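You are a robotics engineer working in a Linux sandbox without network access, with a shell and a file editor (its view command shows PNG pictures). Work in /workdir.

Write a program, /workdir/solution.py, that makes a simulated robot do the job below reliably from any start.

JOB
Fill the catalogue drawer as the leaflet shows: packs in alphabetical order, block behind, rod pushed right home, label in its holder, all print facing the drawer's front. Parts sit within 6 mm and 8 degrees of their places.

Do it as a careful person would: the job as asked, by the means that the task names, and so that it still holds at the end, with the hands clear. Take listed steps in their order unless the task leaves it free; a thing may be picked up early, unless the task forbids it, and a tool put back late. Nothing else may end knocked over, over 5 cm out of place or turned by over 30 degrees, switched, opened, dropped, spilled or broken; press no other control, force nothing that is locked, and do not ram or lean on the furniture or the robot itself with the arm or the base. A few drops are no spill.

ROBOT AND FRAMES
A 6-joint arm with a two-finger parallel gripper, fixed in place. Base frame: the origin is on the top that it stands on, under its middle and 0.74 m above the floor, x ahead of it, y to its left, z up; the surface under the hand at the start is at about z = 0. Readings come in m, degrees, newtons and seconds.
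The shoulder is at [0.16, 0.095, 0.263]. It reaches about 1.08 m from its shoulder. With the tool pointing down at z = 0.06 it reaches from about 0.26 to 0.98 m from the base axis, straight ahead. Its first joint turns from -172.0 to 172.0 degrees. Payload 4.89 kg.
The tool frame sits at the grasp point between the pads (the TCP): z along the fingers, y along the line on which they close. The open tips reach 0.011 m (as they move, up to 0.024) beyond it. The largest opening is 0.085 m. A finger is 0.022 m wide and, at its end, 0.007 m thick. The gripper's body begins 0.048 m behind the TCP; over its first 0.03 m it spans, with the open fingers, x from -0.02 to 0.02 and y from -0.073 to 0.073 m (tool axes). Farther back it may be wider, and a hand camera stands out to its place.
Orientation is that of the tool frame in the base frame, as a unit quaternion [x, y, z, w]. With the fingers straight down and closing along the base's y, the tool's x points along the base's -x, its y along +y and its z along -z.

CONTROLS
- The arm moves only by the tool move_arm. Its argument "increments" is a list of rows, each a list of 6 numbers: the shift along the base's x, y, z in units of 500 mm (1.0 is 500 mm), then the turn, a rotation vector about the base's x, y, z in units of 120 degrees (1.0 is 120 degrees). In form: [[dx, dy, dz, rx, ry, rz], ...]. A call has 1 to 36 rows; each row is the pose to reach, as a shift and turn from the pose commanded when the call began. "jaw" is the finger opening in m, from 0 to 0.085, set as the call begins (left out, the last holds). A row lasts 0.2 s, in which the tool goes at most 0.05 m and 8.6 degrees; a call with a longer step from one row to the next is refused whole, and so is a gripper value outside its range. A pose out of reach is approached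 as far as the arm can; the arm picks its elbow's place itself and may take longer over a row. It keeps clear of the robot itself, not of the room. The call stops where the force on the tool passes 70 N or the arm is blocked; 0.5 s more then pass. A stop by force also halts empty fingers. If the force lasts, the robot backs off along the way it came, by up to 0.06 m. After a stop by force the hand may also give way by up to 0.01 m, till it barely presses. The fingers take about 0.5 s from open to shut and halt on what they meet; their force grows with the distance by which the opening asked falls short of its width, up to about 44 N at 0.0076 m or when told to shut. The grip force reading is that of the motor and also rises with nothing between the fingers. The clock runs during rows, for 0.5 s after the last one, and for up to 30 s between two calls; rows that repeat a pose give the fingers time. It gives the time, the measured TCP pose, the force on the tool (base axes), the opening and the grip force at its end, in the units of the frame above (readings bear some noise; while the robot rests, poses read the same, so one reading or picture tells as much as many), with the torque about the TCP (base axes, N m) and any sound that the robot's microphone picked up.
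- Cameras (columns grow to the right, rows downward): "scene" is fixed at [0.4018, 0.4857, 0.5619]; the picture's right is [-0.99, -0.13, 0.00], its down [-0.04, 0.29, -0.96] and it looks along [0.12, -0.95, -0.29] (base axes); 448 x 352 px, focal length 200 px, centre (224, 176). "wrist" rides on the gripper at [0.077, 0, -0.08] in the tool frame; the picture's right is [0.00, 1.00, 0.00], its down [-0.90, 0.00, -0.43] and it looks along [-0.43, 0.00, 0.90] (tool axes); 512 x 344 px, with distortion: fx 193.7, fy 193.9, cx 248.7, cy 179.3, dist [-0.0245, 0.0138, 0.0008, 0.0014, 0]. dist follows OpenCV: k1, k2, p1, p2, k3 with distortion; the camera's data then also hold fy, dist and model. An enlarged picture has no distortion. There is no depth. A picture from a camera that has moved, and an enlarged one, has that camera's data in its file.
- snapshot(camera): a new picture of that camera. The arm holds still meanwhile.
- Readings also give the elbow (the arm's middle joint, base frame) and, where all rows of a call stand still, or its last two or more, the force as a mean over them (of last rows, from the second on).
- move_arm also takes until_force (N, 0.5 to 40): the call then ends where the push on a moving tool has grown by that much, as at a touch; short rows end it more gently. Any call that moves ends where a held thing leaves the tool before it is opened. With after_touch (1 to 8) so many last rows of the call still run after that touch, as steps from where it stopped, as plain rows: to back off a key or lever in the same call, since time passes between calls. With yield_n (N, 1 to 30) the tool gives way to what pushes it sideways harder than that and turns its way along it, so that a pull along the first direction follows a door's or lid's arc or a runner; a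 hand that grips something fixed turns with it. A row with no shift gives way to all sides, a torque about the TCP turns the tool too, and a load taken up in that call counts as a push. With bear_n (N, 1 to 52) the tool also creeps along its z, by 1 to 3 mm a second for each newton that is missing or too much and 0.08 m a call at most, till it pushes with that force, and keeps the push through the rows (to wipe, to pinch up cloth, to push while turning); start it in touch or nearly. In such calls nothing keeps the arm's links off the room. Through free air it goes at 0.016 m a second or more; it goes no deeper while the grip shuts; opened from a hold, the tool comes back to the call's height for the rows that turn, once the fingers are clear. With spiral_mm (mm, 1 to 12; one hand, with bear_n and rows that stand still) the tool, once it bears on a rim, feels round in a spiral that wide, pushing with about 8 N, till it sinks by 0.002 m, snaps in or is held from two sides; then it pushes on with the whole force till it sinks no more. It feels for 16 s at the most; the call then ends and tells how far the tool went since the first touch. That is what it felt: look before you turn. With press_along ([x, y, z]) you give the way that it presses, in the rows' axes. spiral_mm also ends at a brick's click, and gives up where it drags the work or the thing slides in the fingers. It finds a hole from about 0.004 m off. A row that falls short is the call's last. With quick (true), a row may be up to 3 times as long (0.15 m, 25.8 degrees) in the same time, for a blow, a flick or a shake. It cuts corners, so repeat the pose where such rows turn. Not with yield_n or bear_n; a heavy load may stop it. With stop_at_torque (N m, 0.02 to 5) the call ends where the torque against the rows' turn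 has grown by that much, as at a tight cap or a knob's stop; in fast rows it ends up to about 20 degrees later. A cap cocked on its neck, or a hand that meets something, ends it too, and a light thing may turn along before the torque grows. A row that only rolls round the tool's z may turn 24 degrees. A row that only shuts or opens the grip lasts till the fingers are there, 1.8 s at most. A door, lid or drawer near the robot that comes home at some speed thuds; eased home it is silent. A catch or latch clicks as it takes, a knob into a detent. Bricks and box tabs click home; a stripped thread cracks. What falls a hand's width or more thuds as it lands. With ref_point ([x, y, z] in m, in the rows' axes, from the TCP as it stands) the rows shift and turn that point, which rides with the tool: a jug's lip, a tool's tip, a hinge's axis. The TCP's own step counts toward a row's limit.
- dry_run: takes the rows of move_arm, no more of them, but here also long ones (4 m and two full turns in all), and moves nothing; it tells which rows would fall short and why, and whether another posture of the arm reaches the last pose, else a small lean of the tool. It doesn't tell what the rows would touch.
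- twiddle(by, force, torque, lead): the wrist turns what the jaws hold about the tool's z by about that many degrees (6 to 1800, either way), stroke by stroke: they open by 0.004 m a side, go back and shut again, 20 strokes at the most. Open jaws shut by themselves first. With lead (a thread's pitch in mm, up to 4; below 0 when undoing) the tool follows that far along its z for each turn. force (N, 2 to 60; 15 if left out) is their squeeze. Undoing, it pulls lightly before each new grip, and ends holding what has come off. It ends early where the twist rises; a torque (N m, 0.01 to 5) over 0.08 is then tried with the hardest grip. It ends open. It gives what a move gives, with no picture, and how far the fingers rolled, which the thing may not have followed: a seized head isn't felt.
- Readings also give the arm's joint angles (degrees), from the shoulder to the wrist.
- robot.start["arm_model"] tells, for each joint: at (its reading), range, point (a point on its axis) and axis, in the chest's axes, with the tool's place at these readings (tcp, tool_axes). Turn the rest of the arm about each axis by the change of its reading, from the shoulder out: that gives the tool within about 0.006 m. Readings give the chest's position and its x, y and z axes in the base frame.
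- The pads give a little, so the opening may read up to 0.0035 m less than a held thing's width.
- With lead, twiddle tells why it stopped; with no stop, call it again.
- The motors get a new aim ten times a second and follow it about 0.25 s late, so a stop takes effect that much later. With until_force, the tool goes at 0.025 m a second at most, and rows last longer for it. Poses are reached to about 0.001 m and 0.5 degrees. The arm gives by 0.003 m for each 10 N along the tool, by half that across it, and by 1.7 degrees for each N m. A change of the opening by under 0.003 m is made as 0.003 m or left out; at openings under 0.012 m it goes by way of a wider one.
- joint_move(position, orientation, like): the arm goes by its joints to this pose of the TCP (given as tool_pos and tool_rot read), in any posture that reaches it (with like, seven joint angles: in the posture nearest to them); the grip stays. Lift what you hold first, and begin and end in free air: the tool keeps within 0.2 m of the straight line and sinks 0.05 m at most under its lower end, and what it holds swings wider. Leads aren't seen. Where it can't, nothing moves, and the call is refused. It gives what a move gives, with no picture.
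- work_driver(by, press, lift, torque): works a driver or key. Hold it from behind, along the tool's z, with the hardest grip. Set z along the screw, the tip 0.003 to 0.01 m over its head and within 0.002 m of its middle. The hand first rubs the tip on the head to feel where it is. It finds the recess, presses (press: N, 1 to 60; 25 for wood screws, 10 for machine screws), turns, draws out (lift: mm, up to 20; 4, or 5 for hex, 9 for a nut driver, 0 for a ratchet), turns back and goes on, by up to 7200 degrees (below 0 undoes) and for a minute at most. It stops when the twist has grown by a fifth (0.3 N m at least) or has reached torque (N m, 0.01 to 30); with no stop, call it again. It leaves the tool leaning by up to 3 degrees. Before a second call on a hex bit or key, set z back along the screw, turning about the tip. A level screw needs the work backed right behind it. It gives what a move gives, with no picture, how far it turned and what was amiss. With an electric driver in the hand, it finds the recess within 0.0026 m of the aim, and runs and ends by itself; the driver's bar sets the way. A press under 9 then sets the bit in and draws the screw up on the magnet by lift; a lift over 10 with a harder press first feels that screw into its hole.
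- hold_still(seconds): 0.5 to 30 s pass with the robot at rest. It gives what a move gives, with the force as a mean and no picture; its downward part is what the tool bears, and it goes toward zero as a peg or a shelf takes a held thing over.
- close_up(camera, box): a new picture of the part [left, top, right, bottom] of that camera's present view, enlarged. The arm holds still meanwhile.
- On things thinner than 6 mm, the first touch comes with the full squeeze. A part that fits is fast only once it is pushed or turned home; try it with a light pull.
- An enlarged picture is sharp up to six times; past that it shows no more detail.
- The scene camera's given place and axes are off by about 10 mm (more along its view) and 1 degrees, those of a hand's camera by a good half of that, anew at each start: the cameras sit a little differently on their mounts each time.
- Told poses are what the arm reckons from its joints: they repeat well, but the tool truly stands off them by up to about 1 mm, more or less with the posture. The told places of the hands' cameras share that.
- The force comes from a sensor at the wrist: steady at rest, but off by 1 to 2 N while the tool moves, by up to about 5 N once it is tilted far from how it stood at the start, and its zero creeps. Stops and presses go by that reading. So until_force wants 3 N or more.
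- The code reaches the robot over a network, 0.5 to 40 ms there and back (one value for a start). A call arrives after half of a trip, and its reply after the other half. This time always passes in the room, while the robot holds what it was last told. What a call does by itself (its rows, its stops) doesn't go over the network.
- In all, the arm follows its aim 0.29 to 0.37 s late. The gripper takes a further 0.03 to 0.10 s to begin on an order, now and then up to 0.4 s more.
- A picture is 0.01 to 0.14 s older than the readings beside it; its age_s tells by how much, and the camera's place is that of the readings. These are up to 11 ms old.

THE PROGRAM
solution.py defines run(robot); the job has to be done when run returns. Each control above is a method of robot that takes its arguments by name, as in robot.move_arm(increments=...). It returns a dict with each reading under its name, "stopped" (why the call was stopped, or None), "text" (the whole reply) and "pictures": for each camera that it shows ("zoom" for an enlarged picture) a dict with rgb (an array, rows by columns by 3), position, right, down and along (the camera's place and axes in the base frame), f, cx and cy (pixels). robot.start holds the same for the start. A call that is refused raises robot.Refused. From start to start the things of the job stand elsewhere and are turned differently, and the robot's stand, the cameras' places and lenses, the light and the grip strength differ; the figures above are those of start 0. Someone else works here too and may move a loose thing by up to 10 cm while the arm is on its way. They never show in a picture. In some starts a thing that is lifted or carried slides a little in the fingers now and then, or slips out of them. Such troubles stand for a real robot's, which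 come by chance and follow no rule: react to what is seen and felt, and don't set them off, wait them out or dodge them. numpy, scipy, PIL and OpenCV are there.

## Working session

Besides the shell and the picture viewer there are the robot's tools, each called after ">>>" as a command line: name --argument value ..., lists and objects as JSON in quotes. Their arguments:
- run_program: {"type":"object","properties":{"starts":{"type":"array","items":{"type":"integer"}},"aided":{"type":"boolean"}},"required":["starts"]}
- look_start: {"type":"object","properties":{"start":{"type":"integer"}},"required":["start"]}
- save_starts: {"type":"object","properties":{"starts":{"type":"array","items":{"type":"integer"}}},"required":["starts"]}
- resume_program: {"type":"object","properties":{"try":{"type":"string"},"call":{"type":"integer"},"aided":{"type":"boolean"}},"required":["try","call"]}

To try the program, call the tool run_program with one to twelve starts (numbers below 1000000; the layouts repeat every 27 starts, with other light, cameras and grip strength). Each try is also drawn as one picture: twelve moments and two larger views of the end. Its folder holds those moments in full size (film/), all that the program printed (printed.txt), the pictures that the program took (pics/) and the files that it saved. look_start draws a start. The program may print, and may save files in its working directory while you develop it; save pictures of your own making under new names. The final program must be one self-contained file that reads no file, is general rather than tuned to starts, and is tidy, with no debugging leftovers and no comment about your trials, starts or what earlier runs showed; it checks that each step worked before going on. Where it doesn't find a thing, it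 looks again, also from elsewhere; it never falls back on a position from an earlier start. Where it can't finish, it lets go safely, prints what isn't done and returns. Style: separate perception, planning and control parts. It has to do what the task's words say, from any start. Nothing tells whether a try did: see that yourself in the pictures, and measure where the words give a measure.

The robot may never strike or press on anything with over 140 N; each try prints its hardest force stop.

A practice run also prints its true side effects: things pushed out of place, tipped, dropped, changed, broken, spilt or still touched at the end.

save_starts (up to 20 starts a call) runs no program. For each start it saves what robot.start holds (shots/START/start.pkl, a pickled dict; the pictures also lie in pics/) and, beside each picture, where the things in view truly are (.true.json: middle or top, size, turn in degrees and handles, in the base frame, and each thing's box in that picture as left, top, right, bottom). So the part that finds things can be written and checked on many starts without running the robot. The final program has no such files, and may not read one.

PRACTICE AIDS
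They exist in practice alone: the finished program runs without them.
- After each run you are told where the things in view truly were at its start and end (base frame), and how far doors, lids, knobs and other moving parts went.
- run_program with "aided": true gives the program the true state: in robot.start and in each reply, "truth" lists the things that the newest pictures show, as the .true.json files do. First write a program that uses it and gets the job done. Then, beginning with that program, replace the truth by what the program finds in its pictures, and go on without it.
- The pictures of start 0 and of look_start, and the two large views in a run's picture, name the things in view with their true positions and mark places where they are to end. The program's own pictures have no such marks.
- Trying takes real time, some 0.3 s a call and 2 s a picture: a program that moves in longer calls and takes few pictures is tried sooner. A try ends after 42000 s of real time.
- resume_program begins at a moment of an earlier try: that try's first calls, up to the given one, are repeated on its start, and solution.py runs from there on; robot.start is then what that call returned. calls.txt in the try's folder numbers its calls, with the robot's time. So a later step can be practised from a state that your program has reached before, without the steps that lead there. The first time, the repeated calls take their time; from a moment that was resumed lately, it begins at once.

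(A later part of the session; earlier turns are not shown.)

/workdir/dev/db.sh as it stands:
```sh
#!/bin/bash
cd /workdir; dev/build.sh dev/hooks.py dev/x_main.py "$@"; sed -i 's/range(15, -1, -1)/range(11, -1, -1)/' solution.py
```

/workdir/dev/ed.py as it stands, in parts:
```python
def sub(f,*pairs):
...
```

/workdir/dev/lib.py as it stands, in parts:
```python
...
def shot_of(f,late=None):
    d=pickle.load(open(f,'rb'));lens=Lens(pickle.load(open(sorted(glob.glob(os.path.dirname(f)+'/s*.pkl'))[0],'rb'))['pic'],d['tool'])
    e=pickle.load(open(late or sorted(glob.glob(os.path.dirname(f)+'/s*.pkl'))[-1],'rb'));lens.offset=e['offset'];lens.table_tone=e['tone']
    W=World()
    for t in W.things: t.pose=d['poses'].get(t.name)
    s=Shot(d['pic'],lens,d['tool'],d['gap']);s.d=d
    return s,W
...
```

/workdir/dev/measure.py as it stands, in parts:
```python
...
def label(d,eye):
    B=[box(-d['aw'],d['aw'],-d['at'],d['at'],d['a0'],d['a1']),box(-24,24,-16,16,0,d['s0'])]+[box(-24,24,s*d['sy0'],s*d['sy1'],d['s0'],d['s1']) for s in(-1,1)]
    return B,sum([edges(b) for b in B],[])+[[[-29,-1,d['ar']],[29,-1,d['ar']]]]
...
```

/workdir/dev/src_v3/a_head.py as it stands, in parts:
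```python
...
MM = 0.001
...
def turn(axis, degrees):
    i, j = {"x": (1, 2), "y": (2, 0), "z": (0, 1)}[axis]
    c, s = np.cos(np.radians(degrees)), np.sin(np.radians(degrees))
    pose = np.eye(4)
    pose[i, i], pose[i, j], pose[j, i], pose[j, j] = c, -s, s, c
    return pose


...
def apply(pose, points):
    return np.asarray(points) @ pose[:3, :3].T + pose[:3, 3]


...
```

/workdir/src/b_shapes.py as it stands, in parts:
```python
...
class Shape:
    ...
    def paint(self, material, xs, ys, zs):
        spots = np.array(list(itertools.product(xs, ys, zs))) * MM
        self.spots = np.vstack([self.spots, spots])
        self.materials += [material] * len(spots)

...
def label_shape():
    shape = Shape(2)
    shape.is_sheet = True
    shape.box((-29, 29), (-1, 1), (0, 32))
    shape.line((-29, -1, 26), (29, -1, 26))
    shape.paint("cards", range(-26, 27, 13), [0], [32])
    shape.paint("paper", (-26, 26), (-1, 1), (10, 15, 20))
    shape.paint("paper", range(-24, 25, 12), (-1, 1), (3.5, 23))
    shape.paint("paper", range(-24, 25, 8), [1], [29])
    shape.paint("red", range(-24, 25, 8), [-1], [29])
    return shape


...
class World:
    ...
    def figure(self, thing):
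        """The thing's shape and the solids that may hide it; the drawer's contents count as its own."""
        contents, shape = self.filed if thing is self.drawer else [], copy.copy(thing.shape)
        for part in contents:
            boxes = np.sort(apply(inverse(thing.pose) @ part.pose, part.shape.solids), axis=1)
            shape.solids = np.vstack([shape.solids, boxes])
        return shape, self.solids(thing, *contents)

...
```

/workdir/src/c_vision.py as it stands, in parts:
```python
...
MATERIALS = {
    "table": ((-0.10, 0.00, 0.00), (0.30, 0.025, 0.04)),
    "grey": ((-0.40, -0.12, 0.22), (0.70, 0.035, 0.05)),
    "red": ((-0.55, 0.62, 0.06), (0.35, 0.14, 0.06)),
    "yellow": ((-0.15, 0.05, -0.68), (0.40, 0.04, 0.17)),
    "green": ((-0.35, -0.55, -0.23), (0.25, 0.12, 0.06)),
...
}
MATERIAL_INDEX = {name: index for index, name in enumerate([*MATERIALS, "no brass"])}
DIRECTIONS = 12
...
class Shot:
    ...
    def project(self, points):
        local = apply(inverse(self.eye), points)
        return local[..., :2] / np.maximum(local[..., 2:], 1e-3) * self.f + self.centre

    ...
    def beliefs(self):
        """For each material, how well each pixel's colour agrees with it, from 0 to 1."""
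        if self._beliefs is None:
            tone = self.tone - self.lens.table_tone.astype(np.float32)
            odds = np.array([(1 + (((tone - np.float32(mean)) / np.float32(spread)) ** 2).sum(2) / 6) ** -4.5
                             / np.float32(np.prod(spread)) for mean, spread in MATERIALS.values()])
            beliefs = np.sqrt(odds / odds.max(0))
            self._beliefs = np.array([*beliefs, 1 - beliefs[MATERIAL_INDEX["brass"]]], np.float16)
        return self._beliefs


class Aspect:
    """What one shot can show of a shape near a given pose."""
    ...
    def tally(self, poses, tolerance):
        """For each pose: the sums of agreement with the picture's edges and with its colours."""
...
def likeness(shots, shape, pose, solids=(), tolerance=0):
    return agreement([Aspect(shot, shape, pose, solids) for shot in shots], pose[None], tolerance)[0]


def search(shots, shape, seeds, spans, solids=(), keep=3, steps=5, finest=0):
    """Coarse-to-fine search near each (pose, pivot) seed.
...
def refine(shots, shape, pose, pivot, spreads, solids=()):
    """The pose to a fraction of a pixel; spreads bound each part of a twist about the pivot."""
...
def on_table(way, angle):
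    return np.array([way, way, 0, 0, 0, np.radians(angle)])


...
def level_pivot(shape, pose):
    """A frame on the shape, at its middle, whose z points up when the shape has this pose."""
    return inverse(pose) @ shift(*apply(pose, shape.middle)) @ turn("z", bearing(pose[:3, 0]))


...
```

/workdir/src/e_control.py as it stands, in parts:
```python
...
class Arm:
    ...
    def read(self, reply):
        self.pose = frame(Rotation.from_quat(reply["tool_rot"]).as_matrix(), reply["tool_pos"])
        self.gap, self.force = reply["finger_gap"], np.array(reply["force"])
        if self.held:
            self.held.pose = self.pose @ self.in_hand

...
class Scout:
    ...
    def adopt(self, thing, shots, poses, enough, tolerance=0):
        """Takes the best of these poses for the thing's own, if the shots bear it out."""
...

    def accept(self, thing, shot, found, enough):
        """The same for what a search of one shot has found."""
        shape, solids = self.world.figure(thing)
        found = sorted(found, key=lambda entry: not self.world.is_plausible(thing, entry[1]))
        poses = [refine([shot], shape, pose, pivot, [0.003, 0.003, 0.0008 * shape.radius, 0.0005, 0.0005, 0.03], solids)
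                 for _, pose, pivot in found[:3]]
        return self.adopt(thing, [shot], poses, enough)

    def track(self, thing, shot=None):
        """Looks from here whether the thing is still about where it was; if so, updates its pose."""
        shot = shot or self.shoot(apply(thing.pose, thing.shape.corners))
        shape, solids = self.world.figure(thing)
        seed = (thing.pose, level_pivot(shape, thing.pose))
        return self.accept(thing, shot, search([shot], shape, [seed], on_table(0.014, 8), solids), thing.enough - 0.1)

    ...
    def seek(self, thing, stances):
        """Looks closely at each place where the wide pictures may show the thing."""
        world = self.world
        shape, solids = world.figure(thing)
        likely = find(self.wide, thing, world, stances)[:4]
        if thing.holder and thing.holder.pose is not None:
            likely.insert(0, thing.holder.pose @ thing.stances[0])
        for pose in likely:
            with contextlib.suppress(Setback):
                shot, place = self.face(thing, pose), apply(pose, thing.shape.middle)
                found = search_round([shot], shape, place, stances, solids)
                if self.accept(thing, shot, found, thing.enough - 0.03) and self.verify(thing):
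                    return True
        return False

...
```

```bash
cd /workdir && cat src/d_plan.py
```

```text
# ============================================================================
# Planning
# ============================================================================

CRUISE = 0.115  # height at which the hand and its load pass over everything loose
OPEN = 0.085


class Kinematics:
    """Closed-form kinematics of the arm, elbow up; sizes are taken from its model."""

    def __init__(self, start):
        model = start["arm_model"]
        point = np.array(model["point"]) + start["chest position"]
        tcp = np.array(model["tcp"]) + start["chest position"]
        side = np.array(model["axis"][1])
        in_plane = np.eye(3) - np.outer(side, side)
        self.shoulder = point[0]
        self.upper = np.linalg.norm(in_plane @ (point[3] - point[1]))
        self.fore = np.linalg.norm(in_plane @ (point[4] - point[3]))
        self.offset = side @ (point[5] - point[0])
        self.wrist = abs((tcp - point[5]) @ model["axis"][5])
        self.hand = abs((tcp - point[5]) @ model["axis"][6])
        limits = np.delete(np.array(model["range"]), 2, axis=0)
        self.low = np.maximum(limits[:, 0] + 2.0, [-180, -180, 14, -180, 20, -180])
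        self.high = np.minimum(limits[:, 1] - 2.0, [120, 180, 180, 280, 160, 180])

    def joints(self, pose, strict=True):
        """Joint angles that give this tool pose; if there are none, None (strict) or the nearest."""
        centre = pose[:3, 3] - self.hand * pose[:3, 2] - self.shoulder
        radius = max(np.hypot(centre[0], centre[1]), self.offset)
        swing = bearing(centre) - np.degrees(np.arcsin(self.offset / radius))
        m = (turn("z", -swing) @ pose @ DOWN)[:3, :3]
        pitch = np.arctan2(m[0, 2], m[2, 2])
        out = np.sqrt(radius ** 2 - self.offset ** 2) - self.wrist * np.cos(pitch)
        high = centre[2] + self.wrist * np.sin(pitch)
        cosine = (out ** 2 + high ** 2 - self.upper ** 2 - self.fore ** 2) / (2 * self.upper * self.fore)
        if strict and (cosine >= 1 or radius < self.offset + 0.04):
            return None
        cosine = np.clip(cosine, -1, 1)
        elbow = np.arccos(cosine)
        lift = np.arctan2(out, high) - np.arctan2(self.fore * np.sin(elbow), self.upper + self.fore * cosine)
        angles = np.degrees([0, lift, elbow, lift + elbow - pitch, np.pi / 2 + np.arcsin(np.clip(m[1, 2], -1, 1)),
                             -np.arctan2(m[1, 0], m[1, 1])])
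        angles[0] = swing
        return angles if not strict or np.all((angles >= self.low) & (angles <= self.high)) else None

    def chain(self, angles):
        """The tool pose, and the places of the elbow and the three wrist joints."""
        swing, lift, elbow, bend, tilt, roll = angles
        at_elbow = frame(position=self.shoulder) @ turn("z", swing) @ turn("y", lift) @ shift(z=self.upper)
        first = at_elbow @ turn("y", elbow) @ shift(z=self.fore) @ turn("y", -bend)
        second = first @ shift(y=self.offset)
        third = second @ shift(x=self.wrist)
        tool = third @ turn("x", 90 - tilt) @ turn("z", -roll) @ DOWN @ shift(z=self.hand)
        return tool, np.array([link[:3, 3] for link in (at_elbow, first, second, third)])

    def pose(self, angles):
        return self.chain(angles)[0]


@functools.lru_cache(64)
def hand_balls(gap):
    """Balls (x, y, z, radius) in the tool frame that outline the gripper and its camera."""
    half, tip = gap / 2 / MM, tip_reach(gap) / MM
    finger = [(11, out, up) for out in (0, 7) for up in (0, 9, 18, 28)]
    finger += [(7, 14.5, up) for up in (8, 18, 30)] + [(19.5, 3, 38), (19.5, 18, 40), (19.5, 33, 48), (19.5, 10, 55)]
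    balls = [(x, side * (half + out), tip - up, 0) for wide, out, up in finger
             for x in (-wide, 0, wide) for side in (-1, 1)]
    balls += [(0, y, -68, 23) for y in (-52, -26, 0, 26, 52)] + [(0, y, -95, 25) for y in (-48, 48)]
    balls += [(-39, 0, -94, 23), (-39, 0, -122, 23), (83, 0, -93, 20), (85, 0, -110, 20), (55, 0, -118, 22)]
    return np.array(balls + [(0, 0, z, 46) for z in (-115, -150, -190)]) * MM


def lowest(pose, balls):
    return (apply(pose, balls[:, :3])[:, 2] - balls[:, 3]).min()


class Room:
    """The free space for the arm, at one finger opening and perhaps with a thing in the hand."""

    def __init__(self, world, kinematics, gap, held=None, in_hand=None, ignore=()):
        self.kinematics, self.balls = kinematics, hand_balls(gap)
        self.fingers = len(self.balls)
        if held is not None:
            load = np.c_[apply(in_hand, held.shape.points), np.abs(held.shape.radii)]
            self.balls = np.vstack([self.balls, load[::1 + len(load) // 110]])
        self.distances = Boxes(world.solids(held, *ignore) + world.bounds()).distances

    def lowest(self, pose):
        return lowest(pose, self.balls)

    def clearance(self, pose):
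        """The least gap of hand, load and arm at this tool pose; below zero if it cannot be taken."""
        angles = self.kinematics.joints(pose)
        if angles is None:
            return -1.0
        elbow, first, second, third = self.kinematics.chain(angles)[1]
        links = np.vstack([np.linspace(elbow, first, 7), second, third])
        hand, radii = apply(pose, self.balls[:, :3]), self.balls[:, 3]
        upper_arm = np.linspace(self.kinematics.shoulder, elbow, 8) + second - first
        to_self = np.linalg.norm(hand[:, None] - upper_arm, axis=2).min(1) - radii - 0.08
        return min((self.distances(hand) - radii).min(), to_self.min(),
                   self.distances(np.vstack([links, upper_arm[4:]])).min() - 0.078,
                   (hand[:, 2] - radii)[:self.fingers].min(), links[:, 2].min() - 0.09)

    def along(self, *poses):
        """The least clearance on straight lines through these poses."""
        least = min(self.clearance(pose) for pose in poses)
        for first, second in zip(poses, poses[1:]):
            for share in np.linspace(0, 1, 2 + int(apart(first, second)[0] / 0.012))[1:-1]:
                if least < 0:
                    return least
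                least = min(least, self.clearance(blend(first, second, share)))
        return least

    def way_out(self, pose, margin=MM, height=CRUISE):
        """Poses that lead from this one up to cruising height, or None."""
        if self.clearance(pose) < margin:
            return None
        rise = max(height + 0.006 - self.lowest(pose), 0.02)
        outward = unit((pose[:3, 3] - self.kinematics.shoulder) * (1, 1, 0))
        backward = -pose[:3, 2] * (1, 1, 0)
        asides = (rise * backward, 0 * outward, -0.08 * outward, 0.08 * outward)
        options = [(lead, rise * UP + aside) for lead in (0.015 * UP, -0.025 * pose[:3, 2]) for aside in asides]
        options += [(0.015 * UP, 0.025 * UP + 0.7 * aside, rise * UP + aside)
                    for aside in (0.08 * outward, 0.15 * outward, 0.15 * backward)]
        for offsets in options:
            way = [frame(position=offset) @ pose for offset in offsets]
            if self.clearance(way[-1]) > 0.008 and self.along(pose, *way) >= margin:
                return way
        return None

    def routes(self, start, goal):
        """Free ways, as lists of poses, between two poses at cruising height; the plainest first."""
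        if self.clearance(goal) < 0:
            return
        ends = [self.kinematics.joints(start, strict=False), self.kinematics.joints(goal)]
        slack = [(pose, min(self.clearance(pose), self.lowest(pose) - CRUISE + 0.02) - 3 * MM) for pose in (start, goal)]

        def free(pose):
            margin = min(0.015, *(gap + 0.1 * apart(pose, end)[0] for end, gap in slack))
            return min(self.clearance(pose), self.lowest(pose) - CRUISE + 0.02) > margin

        def leg(first, second):
            poses = [self.kinematics.pose(angles) for angles in
                     np.linspace(first, second, 3 + int(np.abs((second - first) * (1, 1, 1, 0.5, 0.5, 0.3)).max() / 1.5))]
            return poses if all(free(pose) for pose in poses[::5] + poses) else None

        def detours():
            yield []
            for height in (0.04, 0.1, 0.2):
                yield [self.kinematics.joints(shift(z=height) @ self.kinematics.pose(np.mean(ends, axis=0)))]
                yield [self.kinematics.joints(shift(z=height) @ pose) for pose in (start, goal)]
            for lift, elbow in ((5, 88), (-8, 108)):
                tucked = [np.array([np.clip(end[0], -70, 90), lift, elbow, lift + elbow, 90, end[5]]) for end in ends]
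                yield tucked
            generator = np.random.default_rng(0)
            for _ in range(150):
                yield [end + (high - end) * generator.uniform(-0.2, 1.2, 6) + generator.normal(0, 6, 6)
                       for end, high in zip(ends, tucked)]

        for vias in detours():
            if all(via is not None for via in vias):
                stops = [ends[0], *vias, ends[1]]
                legs = list(itertools.takewhile(bool, map(leg, stops, stops[1:])))
                if len(legs) == len(vias) + 1:
                    yield [pose for poses in legs for pose in poses[1:]]


class Grip:
    """A way to hold a thing: the tool's pose on it, and the width between the pads.

    The fingers come down tilted about their closing line and rolled about the thing's length.
    A thing with a foot (y, z from the seat) rocks on it into line with rolled pads as they shut.
    For a thin thing, the fingertips feel their way down to what it lies on.
    """

    def __init__(self, seat, width, depth, tilt=0, roll=0, spare=0.016, cost=0.0, foot=None, thin=False):
        edge, below = foot or (0, 0)
        sway = below * np.sin(np.radians(abs(roll)))
        level = seat @ turn("y", tilt) @ DOWN @ shift(z=depth + 0.7 * sway - tip_reach(width))
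        self.approach = about(seat @ shift(0, -np.sign(roll) * edge, -below), turn("x", roll)) @ level
        self.hold = level if foot else self.approach
        self.width, self.roll, self.thin = width, roll, thin
        self.opening = min(width + spare + 2 * sway, OPEN)
        self.cost = cost + abs(tilt) / 15 + abs(roll) / (3 if foot else 15) + (spare < 0.012)

    def in_hand(self, tool, pose):
        """How a thing sits in the tool frame once the pads, shut on it at these poses, have centred it."""
        return from_twist(to_twist(inverse(tool) @ pose @ self.approach) * (1, 0, 1, 0, 1, 0)) @ inverse(self.hold)

    def suits(self, pose):
        """Whether the fingers point well down, and the hand clears the table, when the thing has this pose."""
        tool = pose @ self.approach
        return tool[2, 2] < -0.48 and lowest(tool, hand_balls(self.opening)) > MM


def sides(x, z, headings=(0, 180)):
    """Seats for a grip at a point of a thing, with the camera on either side."""
    return [shift(x, 0, z) @ turn("z", heading) for heading in headings]


def pack_grips():
    """From above; the shallow ones reach into a narrow gap."""
    return [Grip(seat, PACK_THICKNESS, (depth - abs(tilt) / 10) * MM, tilt, roll, spare, 12 - depth, (0.012, PACK_HEIGHT))
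            for seat in sides(0, PACK_HEIGHT) for tilt in (0, 10, -10, 20, -20, 30, -30)
            for roll in (0, 6, -6, 12, -12, 18, -18) for depth, spare in ((12, 0.018), (12, 0.008), (7, 0.005))]


def block_grips():
    return [Grip(seat, width, 15 * MM, tilt, roll, cost=cost, foot=(0.012, BLOCK_HEIGHT))
            for headings, width, cost, rolls in (((0, 180), 18 * MM, 0, (0, 8, -8)), ((90, 270), 32 * MM, 1, [0]))
            for seat in sides(0, BLOCK_HEIGHT, headings) for tilt in (0, 12, -12, 24, -24) for roll in rolls]


def follower_grips():
    """Deep on the block's handle, to move it along the drawer."""
    return [Grip(seat, 18 * MM, (18 - abs(tilt) / 5) * MM, tilt, spare=0.012)
            for seat in sides(0, BLOCK_HEIGHT) for tilt in (0, 12, -12, 24, -24)]


def label_grips():
    """By its faces; where the hand has no room for that, by its ends."""
    tilts = (0, 10, -10, 20, -20, 30, -30)
    return [Grip(seat, 2 * MM, (10 - abs(tilt) / 10) * MM, tilt, roll, foot=(0, LABEL_HEIGHT))
            for seat in sides(0, LABEL_HEIGHT) for tilt in tilts for roll in (0, 4, -4, 8, -8)
            ] + [Grip(seat, LABEL_WIDTH, (10 - abs(tilt) / 10) * MM, tilt, spare=0.012, cost=7)
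                 for seat in sides(0, LABEL_HEIGHT, (90, 270)) for tilt in (*tilts, 42, -42)]


def rod_grips():
    """For threading: near the middle, with the camera over the point."""
    return [Grip(*sides(x, 0, [180]), 5 * MM, 3.3 * MM + deeper - abs(tilt) * 0.2 * MM, tilt, roll, cost=-200 * deeper)
            for x, tilt in ((0, 0), (-0.008, 10)) for roll in range(-48, 49, 12) for deeper in (0, 4 * MM)]


def knob_grips():
    """The hand leans back, so that the camera clears the drawer."""
    return [Grip(*sides(-0.09, 0, [heading]), 16 * MM, 2 * MM, tilt)
            for heading, tilt in ((180, 15), (180, 25), (0, 0), (0, -10), (0, -20))]


def drawer_grips():
    """On the front's top, beside the label and across from the first tab."""
    return [Grip(shift(y=INNER_FRONT / 2) @ seat, INNER_FRONT, (11 - abs(tilt) / 5) * MM, tilt, spare=0.012)
            for seat in sides(0.05, FRONT_HEIGHT) for tilt in (0, 15, -15)]


def edge_grips(width, slants):
    """For a lying label: across this width of it, with the fingers' lowest corners down on the table."""
    return [Grip(shift(z=LABEL_HEIGHT / 2) @ turn("x", face) @ seat @ shift(x=-4 * MM * np.sign(tilt)), width,
                 (0.6 - 11 * np.sin(np.radians(abs(tilt)))) / np.cos(np.radians(tilt)) * MM, tilt, thin=True)
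            for face in (90, -90) for seat in sides(0, 0, (90, 270) if width == LABEL_WIDTH else (0, 180))
            for tilt in slants]


def lying_label_grips():
    """Those at a slant from its printed side and top, which can stand it up in its holder."""
    return [grip for grip in edge_grips(LABEL_WIDTH, (35, -35, 44, -44, 52, -52)) if grip.hold[1, 2] > 0 > grip.hold[2, 2]]


def shifting_grips(world, thing):
    """Grips for carrying a thing that lies awkwardly. One at a slant can also turn it by a quarter."""
    slants = (0, 20, -20, 35, -35, 45, -45, 58, -58)
    if thing is world.label:
        return edge_grips(LABEL_WIDTH, (*slants[1:], 52, -52)) + edge_grips(LABEL_HEIGHT, slants[1:5]) + [
            Grip(half @ seat, 2 * MM, 8 * MM, tilt) for half in (np.eye(4), half_turns(LABEL_HEIGHT)[0])
            for seat in sides(0, LABEL_HEIGHT) for tilt in slants[:3]]
    if thing is world.rod:
        return [Grip(seat, 5 * MM, depth * MM - 11 * MM * np.tan(np.radians(abs(tilt))), tilt, roll, spare,
                     cost=(20 + 2 * abs(tilt)) * abs(x + 0.03) - depth / 2)
                for x in (-0.06, -0.03, 0, 0.03) for seat in sides(x, 0) for depth in (3, 5, 7) for tilt in slants
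                for rolls, spare in (((0, 24, -24, 38, -38), 0.016), ((10, -10), 0.007)) for roll in rolls
                ] + [Grip(seat, 16 * MM, 4 * MM, tilt) for seat in sides(-0.088, 0) for tilt in slants[:3]]
    (_, (half, _, height)), tab = thing.shape.solids[:2]
< truncated lines 279-281 >
...    ray = turn("y", angle) @ shift(x=aside)
        inside = (np.abs(apply(ray, np.outer(np.arange(75) * MM, UP))) < (half, 1, height / 2)).all(1)
        if inside.sum() > 20:
            reach = np.flatnonzero(inside)[-1] * MM
            grips += [Grip(middle @ ray @ shift(z=reach) @ seat, PACK_THICKNESS, depth, 0, roll, spare, 20 * abs(aside))
                      for depth, spare, roll in ((0.02, 0.016, 0), (0.01, 0.006, 0), (0.009, 0.016, 18), (0.009, 0.016, -18))]
    for x, face, seat, tilt in itertools.product((0, -0.02, 0.02, -0.04, 0.04), (90, -90), sides(0, 0), slants):
        grip = Grip(shift(x) @ middle @ turn("x", face) @ seat, height, MM, tilt, cost=20 * abs(x))
        hangs_down = apply(inverse(grip.hold), thing.shape.corners)[:, 2].min() > -0.04
        if hangs_down and abs(grip.hold[0, 3] - tab[:, 0].mean()) > 0.031:
            grips.append(grip)
    if thing is world.block:
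        grips += [Grip(seat, width, MM, tilt, cost=-abs(tilt) / 15 + abs(abs(tilt) - 45) / 30)
                  for headings, width in (((0, 180), 18 * MM), ((90, 270), 32 * MM))
                  for seat in sides(0, 0.08, headings) for tilt in (*slants, 75, -75, 90, -90, 110, -110)]
    return grips


def stages(world, thing):
    """Ways to set a thing down, the handiest first. The label is turned face up by letting it topple."""
    if thing is world.label:
        toppling = shift(z=2 * MM) @ turn("x", -14)
        return (FACE_UP,), (toppling, toppling @ half_turns(LABEL_HEIGHT)[1]), (FACE_DOWN,)
    if thing is world.rod:
        return (tuple(shift(z=drop * MM) @ thing.stances[-1] for drop in (0, 3, 6)),)
    return thing.stances, ON_END, FLAT


def slot(rank):
    """Where the pack of this rank, or after them the block, stands in the drawer."""
    return shift(0, INNER_FRONT + (12.8 + 24.8 * rank) * MM, FLOOR)


def rod_at(inserted, droop=0):
    """The rod in the drawer's frame, with this length of it past the front's face; its knob may hang down."""
    hole = shift(0, INNER_FRONT / 2, HOLE_HEIGHT) @ turn("x", droop)
    return hole @ shift(y=inserted - ROD_HALF - INNER_FRONT / 2) @ turn("z", 90)


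ROD_STARTED, ROD_THREADED, ROD_HOME = 47 * MM, 152 * MM, 2 * ROD_HALF - KNOB_LENGTH
DROOP = 3.5  # of a rod that is only started in its hole
LABEL_PLACE = shift(0, HOLDER_MIDDLE, HOLDER_SEAT)
LABEL_OVERRUN = 7 * MM  # how far past its place the label may go in feeling for the holder's side


def pack_course(rank):
    """A pack goes in leaning back on its heel, which leaves room for the finger before it."""
    leaning, room = slot(rank) @ about(shift(y=PACK_THICKNESS / 2), turn("x", -12)), (24 if rank < 4 else 13) * MM
    return [shift(0, back, up) @ leaning for back, up in ((room + 0.003, CRUISE), (room, 0.003), (0, 0.003), (0, 0.001))]


def block_course():
    """The block comes down over the back wall, which is lower than the packs, and then moves up to them."""
    return [shift(0, back, up) @ slot(5) for back, up in
            ((0.014, CRUISE), (0.014, 0.06), (0.0008, 0.057), (0.0008, 0.003), (0, 0.003), (0, 0.001))]


def rod_course():
    """The rod is first held over the drawer, from where the camera sees both."""
    return [shift(z=up) @ rod_at(inserted) for inserted, up in
            ((0.1, CRUISE + 0.02), (-0.035, CRUISE), (-0.035, 0), (-0.005, 0), (ROD_STARTED, 0))]


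def knob_course():
    return [rod_at(ROD_STARTED - 8 * MM, DROOP), rod_at(ROD_STARTED), rod_at(ROD_THREADED)]


def label_course():
    """The label is first stood on the front's top, which shows where its lower edge is. Then it dips one
    corner into the holder, runs along to the holder's side, turns level about that corner and goes down."""
    dipped = LABEL_PLACE @ about(shift(x=LABEL_WIDTH / 2), turn("y", 11))
    return [*(shift(0, INNER_FRONT / 2, FRONT_HEIGHT + up) for up in (0.028, -0.005)),
            *(shift(x * MM, y * MM, up * MM) @ dipped for x, y, up in
              ((-9, -2.5, 42), (-9, -2.5, 25.5), (-9, 1.3, 25.5), (LABEL_OVERRUN / MM, 1.3, 25.5))),
            *(shift(0, -0.4 * MM, up * MM) @ LABEL_PLACE for up in (25.5, 12.5))]


def press_courses():
    """Tool poses that press the label down with the shut fingertips."""
    return [[shift(0, -0.006, HOLDER_SEAT + LABEL_HEIGHT + up) @ turn("z", heading) @ DOWN @ shift(z=-tip_reach(0))
             for up in (0.035, 0.0005)] for heading in (0, 180, 90, 270)]


def push_courses():
    """Tool poses that push the knob with the shut fingertips' edge; the hand leans back to pass under the pull."""
    edges = [turn("x", 25) @ shift(y=-11 * MM) @ turn("z", heading) @ DOWN @ shift(z=-tip_reach(0)) for heading in (-90, 90)]
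    return [[shift(0, inserted - 2 * ROD_HALF, HOLE_HEIGHT - 0.5 * MM) @ edge
             for inserted in (ROD_THREADED - 0.012, ROD_HOME + 4 * MM)] for edge in edges]


def trials(across, other, weight):
    """Pairs of offsets (given in mm) at which to feel for an opening, the likeliest first."""
    return np.array(sorted(itertools.product(across, other), key=lambda pair: np.hypot(weight * pair[0], pair[1]))) * MM


class Planner:
    """Chooses views, grips and places that the arm can take."""

    def __init__(self, world, kinematics):
        self.world, self.kinematics = world, kinematics
        self.failed_grasps = []

    def room(self, gap, held=None, in_hand=None, ignore=()):
        return Room(self.world, self.kinematics, gap, held, in_hand, ignore)

    def travel(self, start, goal):
        """A measure of how far the joints turn."""
        first, second = self.kinematics.joints(start, strict=False), self.kinematics.joints(goal)
        return np.inf if second is None else np.abs(second - first) @ (1, 1, 1, 1, 1, 0.5) / 200

    def lookouts(self, heading):
        """High poses from which the camera overlooks the table in this direction."""
        return [shift(*self.kinematics.shoulder[:2]) @ turn("z", heading) @ shift(out, 0, 0.46)
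                @ turn("y", -9) @ turn("z", -90) @ DOWN @ turn("y", 8) for out in (0.46, 0.4, 0.34)]

    def views(self, room, start, mount, target, screens, wanted=UP, distance=0.27, heading=None):
        """Tool poses from which the camera sees the target, those nearest to the wanted side first."""
        options = []
        ways = [unit(wanted), UP] + [(turn("z", round_) @ turn("y", lean))[:3, 2]
                                     for lean in (15, 30, 45) for round_ in range(0, 360, 30)]
        for way, extra in itertools.product(ways, (0, 0.06, 0.14)):
            eye = target + way * (distance + extra)
            screened = hidden(target[None], eye, screens)[0]
            tipped = from_twist(np.r_[eye, unit(np.cross(UP, way)) * np.arccos(min(way[2], 1))])
            for spin in range(0, 360, 30):
                pose = tipped @ turn("z", spin) @ DOWN @ turn("y", 8) @ frame(position=-mount[:3, 3])
                cost = 6 * np.linalg.norm(way - ways[0]) + 10 * extra + 20 * screened
                cost += self.travel(start, pose) + (0 if heading is None else abs(wrap(spin - heading)) / 30)
                options.append((cost, pose))
        return (pose for _, pose in sorted(options, key=lambda option: option[0])
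                if room.lowest(pose) > CRUISE and room.clearance(pose) > 0.02)

    def pick(self, thing, pose, grip):
        """The ways (empty, loaded) out from this grip on the thing at this pose, or None."""
        tool = pose @ grip.approach
        failures = sum(np.all(np.less(apart(tool, failed), (0.015, 20))) for failed in self.failed_grasps)
        if self.kinematics.joints(tool) is None or failures > 1:
            return None
        now, thing.pose = thing.pose, pose
        room, thing.pose = self.room(grip.opening), now
        empty = room.way_out(tool, height=max(CRUISE, apply(pose, thing.shape.corners)[:, 2].max() + 0.02))
        if empty is None:
            return None
        raised = shift(z=0.012) @ tool
        loaded = self.room(grip.width, thing, inverse(grip.hold)).way_out(raised, -2 * MM)
        return loaded and (empty, [raised, *loaded])

    def can_skim(self, room, start, goal):
        """Whether the hand can go straight from one low pose to the other without tipping its load."""
        level = np.abs(start[2, :3] - goal[2, :3]).max() < 0.05
        return level and self.travel(start, goal) < 0.8 and room.along(start, goal) > 2 * MM

    def delivers(self, thing, grip, course):
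        """Whether the thing, held so, can follow its course in the drawer's frame."""
        world = self.world
        poses = [world.drawer.pose @ step @ grip.hold for step in course]
        room = self.room(grip.width, thing, inverse(grip.hold), world.with_(world.drawer))
        return (room.along(*poses) > 0.004 and
                self.room(grip.width, ignore=[thing]).clearance(poses[-1]) > -2 * MM)

    def choose_grip(self, start, thing, pose, grips, serves):
        """The handiest grip that can be taken at this pose and that serves the purpose, or None."""
        for grip in sorted(grips, key=lambda grip: grip.cost + self.travel(start, pose @ grip.approach)):
            if self.pick(thing, pose, grip) and serves(grip):
                return grip
        return None

    def push(self, thing, courses):
        """Tool poses for the first of these courses that the shut fingers can take, from cruising height on, or None."""
        room = self.room(0, ignore=[thing])
        for course in courses:
            poses = [self.world.drawer.pose @ step for step in course]
            way = room.along(*poses) > -2 * MM and room.way_out(poses[0])
            if way:
                return way[::-1] + poses
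        return None

    def can_deliver(self, thing, grips, course):
        return any(self.delivers(thing, grip, course) for grip in plainest(grips, 12) if not grip.roll)

    def detour(self, thing, serving):
        """Grips and a spot that bring the thing a step nearer to being taken with a serving grip, or None."""
        grips, onward = shifting_grips(self.world, thing), serving
        takeable = functools.cache(lambda grip: self.pick(thing, thing.pose, grip))

        def steepest(choice, *poses):
            steep = [grip for grip in choice if all(grip.suits(pose) for pose in poses)]
            return sorted(steep, key=lambda grip: grip.cost + 8 * max((pose @ grip.hold)[2, 2] for pose in poses))

        for stances in stages(self.world, thing):
            for stance in stances:
                usable = list(itertools.islice(filter(takeable, steepest(grips, thing.pose, stance)), 6))
                next_grips = steepest(onward, stance)[:6]
                for spot in itertools.islice(self.spots(thing, [stance], 0.035), 2500 if usable else 0):
                    fitting = [grip for grip in usable if self.pick(thing, spot, grip)]
                    if fitting and any(self.pick(thing, spot, grip) for grip in next_grips):
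                        return fitting, spot
            onward = [grip for grip in grips if any((pose @ grip.hold)[2, 2] < -0.7 for pose in thing.stances + stances)]
        return None

    def drag(self, thing):
        """The shut fingers' way down onto a hemmed-in thing, and the shift that gives it more room; or None."""
        room, outline = self.room(0, ignore=[thing]), apply(shift(z=4 * MM) @ thing.pose, thing.shape.points[::3])

        def crowding(offset):
            gaps = np.array([room.distances(outline + offset * share) for share in np.linspace(0.1, 1, 10)])
            return np.exp(-gaps[-1] / 0.02).mean() + 100 * np.mean(gaps < -MM)

        offset = min(((self.world.drawer.pose @ turn("z", heading))[:3, 0] * length
                      for heading in range(0, 360, 15) for length in (0.012, 0.024, 0.036)), key=crowding)
        spots = apply(thing.pose, thing.shape.spots)
        for spot in sorted(spots, key=lambda spot: 0.2 * np.linalg.norm(spot - thing.middle) - spot[2])[:12]:
            for heading in (0, 90, 180, 270):
                tool = frame(self.world.drawer.pose[:3, :3], spot) @ turn("z", heading) @ DOWN @ shift(z=-tip_reach(0))
                way = room.along(tool, frame(position=offset) @ tool) > 0 and room.way_out(tool, 0)
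                if way:
                    return [*way[::-1], shift(z=-5 * MM) @ tool], offset
        return None

    def can_thread(self):
        rod = self.world.rod
        return (self.can_deliver(rod, knob_grips(), knob_course()) and
                self.can_deliver(rod, rod_grips(), rod_course()) and bool(self.push(rod, push_courses())))

    def slide(self, spot):
        """A grip and the drawer's poses for sliding it over the table to this spot, or None."""
        drawer, group = self.world.drawer, self.world.with_(self.world.drawer)
        middle = frame(position=drawer.shape.middle)
        poses = [blend(drawer.pose @ middle, spot @ middle, share) @ inverse(middle) for share in np.linspace(0, 1, 16)]
        for grip in sorted(drawer_grips(), key=lambda grip: grip.cost):
            tools = [pose @ grip.hold for pose in poses]
            if self.room(grip.width, drawer, inverse(grip.hold), group).along(*tools) > 4 * MM:
                rolls = [self.kinematics.joints(tool)[5] for tool in tools]
                if np.abs(np.diff(rolls)).max() < 90:
                    return grip, poses
        return None

    def handy_spot(self, is_handy):
        """The nearest spot to which the drawer can be slid and where this test holds."""
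        drawer, now = self.world.drawer, self.world.drawer.pose
        for spot in self.spots(drawer, drawer.stances, 0.05):
            self.world.put(drawer, spot)
            handy = is_handy()
            self.world.put(drawer, now)
            if handy and self.slide(spot):
                return spot
        raise Setback("there is no room to work at the drawer", drawer)

    def spots(self, thing, stances, margin):
        """Free poses on the table for the thing, the least move first; all lie where things have been seen."""
        others = self.room(0, ignore=self.world.with_(thing) if thing is self.world.drawer else [thing])
        centred = [shift(*-apply(stance, thing.shape.middle)[:2]) @ stance for stance in stances]
        outline = thing.shape.points[::1 + len(thing.shape.points) // 120]
        middle, facing = thing.middle[:2], bearing(thing.pose[:3, 0])
        steps = itertools.product(np.arange(-12, 13) * 0.03, np.arange(-12, 13) * 0.03, range(-180, 180, 15))
        for x, y, angle in sorted(steps, key=lambda step: np.hypot(*step[:2]) + abs(step[2]) / 1000):
            place = middle + (x, y)
            for stance in centred if self.world.in_work_area(np.r_[place, 0], 0.02) else ():
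                spot = shift(*place) @ turn("z", facing + angle) @ stance
                if others.distances(apply(spot, outline)).min() > margin:
                    yield spot


def plainest(grips, count=4):
    return sorted(grips, key=lambda grip: grip.cost)[:count]
```

```bash
cd /workdir && cat > /tmp/t1.py <<'E'
exec(open('/workdir/dev/lib.py').read())
for run,n in (('064_start173',317),('064_start173',326),('064_start170',331),('064_start160',417),('057_start147',365),('054_start137',310),('054_start140',383),('054_start138',322)):
    s,W=shot_of(f'/workdir/runs/{run}/s{n:03d}.pkl')
    sh,so=W.figure(W.label)
    P=W.label.pose
    f=search([s],sh,[(P,level_pivot(sh,P))],on_table(.014,8),so)[0]
    Q=refine([s],sh,f[1],f[2],[0.003, 0.003, 0.0008 * sh.radius, 0.0005, 0.0005, 0.03],so)
    for X in (P,f[1],Q):
        a=Aspect(s,sh,X,so)
        px=np.int32(s.project(apply(X,a.spots))+.5)
        print(run,n,round(a.weights.sum()),a.tally(X[None],0).ravel(),len(a.spots),np.array([likeness([s],sh,X,so,t) for t in (0,.0003,.0006)]),round(a.scale),(s.tone[px[:,1],px[:,0]]-s.lens.table_tone).mean(0))
E
python /tmp/t1.py
```

```text
064_start173 317 119 [53.02  1.99] 5 [0.24 0.34 0.39] 3489 [ 0.22 -0.1   0.11]
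064_start173 317 100 [42.87  2.47] 5 [0.26 0.36 0.4 ] 3478 [ 0.18 -0.09  0.11]
064_start173 317 100 [51.63  2.02] 5 [0.28 0.33 0.39] 3486 [ 0.22 -0.09  0.12]
064_start173 326 101 [52.88  1.97] 5 [0.28 0.37 0.41] 3486 [ 0.21 -0.09  0.12]
064_start173 326 100 [60.27  2.44] 5 [0.36 0.42 0.45] 3477 [ 0.21 -0.09  0.11]
064_start173 326 124 [69.01  1.86] 5 [0.29 0.36 0.4 ] 3479 [ 0.21 -0.09  0.12]
064_start170 331 129 [46.04  3.58] 5 [0.26 0.42 0.5 ] 3507 [-0.04 -0.08  0.11]
064_start170 331 130 [84.35  4.38] 5 [0.54 0.62 0.67] 3486 [-0.06 -0.08  0.1 ]
064_start170 331 130 [83.65  3.12] 5 [0.44 0.51 0.55] 3493 [-0.01 -0.09  0.11]
064_start160 417 99 [50.63  5.  ] 5 [0.46 0.61 0.68] 3587 [ 0.29 -0.08  0.08]
064_start160 417 99 [57.28  5.  ] 5 [0.52 0.65 0.71] 3589 [ 0.29 -0.08  0.08]
064_start160 417 99 [51.65  5.  ] 5 [0.47 0.62 0.69] 3588 [ 0.3  -0.08  0.08]
057_start147 365 107 [68.86  2.67] 5 [0.4  0.48 0.52] 3637 [ 0.18 -0.09  0.11]
057_start147 365 107 [66.83  3.03] 5 [0.42 0.5  0.55] 3642 [ 0.19 -0.09  0.1 ]
057_start147 365 106 [69.76  2.52] 5 [0.4  0.47 0.51] 3641 [ 0.19 -0.1   0.11]
054_start137 310 123 [61.54  5.  ] 5 [0.46 0.61 0.68] 3403 [ 0.01 -0.07  0.08]
054_start137 310 123 [65.03  5.  ] 5 [0.48 0.62 0.69] 3404 [ 0.01 -0.07  0.08]
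054_start137 310 123 [60.25  5.  ] 5 [0.45 0.6  0.68] 3403 [ 0.01 -0.07  0.08]
054_start140 383 128 [70.28  5.  ] 5 [0.5  0.64 0.71] 3460 [ 0.27 -0.08  0.06]
054_start140 383 128 [71.83  5.  ] 5 [0.51 0.64 0.71] 3459 [ 0.27 -0.08  0.06]
054_start140 383 128 [64.1  5. ] 5 [0.46 0.61 0.69] 3458 [ 0.27 -0.08  0.07]
054_start138 322 108 [14.98  5.  ] 5 [0.13 0.32 0.46] 3376 [ 0.07 -0.06  0.07]
054_start138 322 131 [104.36   5.  ] 5 [0.72 0.79 0.82] 3374 [ 0.07 -0.07  0.06]
054_start138 322 131 [97.53  5.  ] 5 [0.68 0.76 0.79] 3374 [ 0.07 -0.07  0.06]
```

```bash
cd /workdir && cat > /tmp/e.py <<'E'
exec(open('/workdir/dev/ed.py').read())
sub('src/c_vision.py',
('enumerate([*MATERIALS, "no brass"])','enumerate([*MATERIALS, "no brass", "pale"])'),
('''            self._beliefs = np.array([*beliefs, 1 - beliefs[MATERIAL_INDEX["brass"]]], np.float16)''',
'''            brass, cards, paper = (beliefs[MATERIAL_INDEX[name]] for name in ("brass", "cards", "paper"))
            self._beliefs = np.array([*beliefs, 1 - brass, np.maximum(cards, paper)], np.float16)'''))
sub('src/b_shapes.py',('shape.paint("cards", range(-26, 27, 13), [0], [32])','shape.paint("pale", range(-26, 27, 13), [0], [32])'))
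sub('src/e_control.py',
('''    def accept(self, thing, shot, found, enough):''','''    def accept(self, thing, shot, found, enough, tolerance=0):'''),
('return self.adopt(thing, [shot], poses, enough)','return self.adopt(thing, [shot], poses, enough, tolerance)'),
('''        seed = (thing.pose, level_pivot(shape, thing.pose))
        return self.accept(thing, shot, search([shot], shape, [seed], on_table(0.014, 8), solids), thing.enough - 0.1)''',
'''        found = search([shot], shape, [(thing.pose, level_pivot(shape, thing.pose))], on_table(0.014, 8), solids)
        return self.accept(thing, shot, found, thing.enough - 0.1, 0.3 * MM * shape.is_sheet)'''),
('''            likely.insert(0, thing.holder.pose @ thing.stances[0])''',
'''            likely[:0] = [thing.holder.pose @ turn("z", side) @ thing.stances[0] for side in (0, 180)[:1 + shape.is_sheet]]'''))
E
python /tmp/e.py && dev/db.sh && python /tmp/t1.py | head -6
```

```text
064_start173 317 119 [53.02  5.  ] 5 [0.4  0.57 0.65] 3489 [ 0.22 -0.1   0.11]
064_start173 317 103 [49.23  5.  ] 5 [0.43 0.59 0.67] 3488 [ 0.22 -0.09  0.11]
064_start173 317 100 [53.5  5. ] 5 [0.48 0.57 0.65] 3489 [ 0.22 -0.09  0.12]
064_start173 326 101 [52.88  5.  ] 5 [0.47 0.62 0.69] 3486 [ 0.21 -0.09  0.12]
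064_start173 326 101 [64.58  5.  ] 5 [0.58 0.69 0.74] 3486 [ 0.21 -0.09  0.12]
064_start173 326 124 [72.63  5.  ] 5 [0.53 0.65 0.72] 3486 [ 0.21 -0.1   0.11]
```

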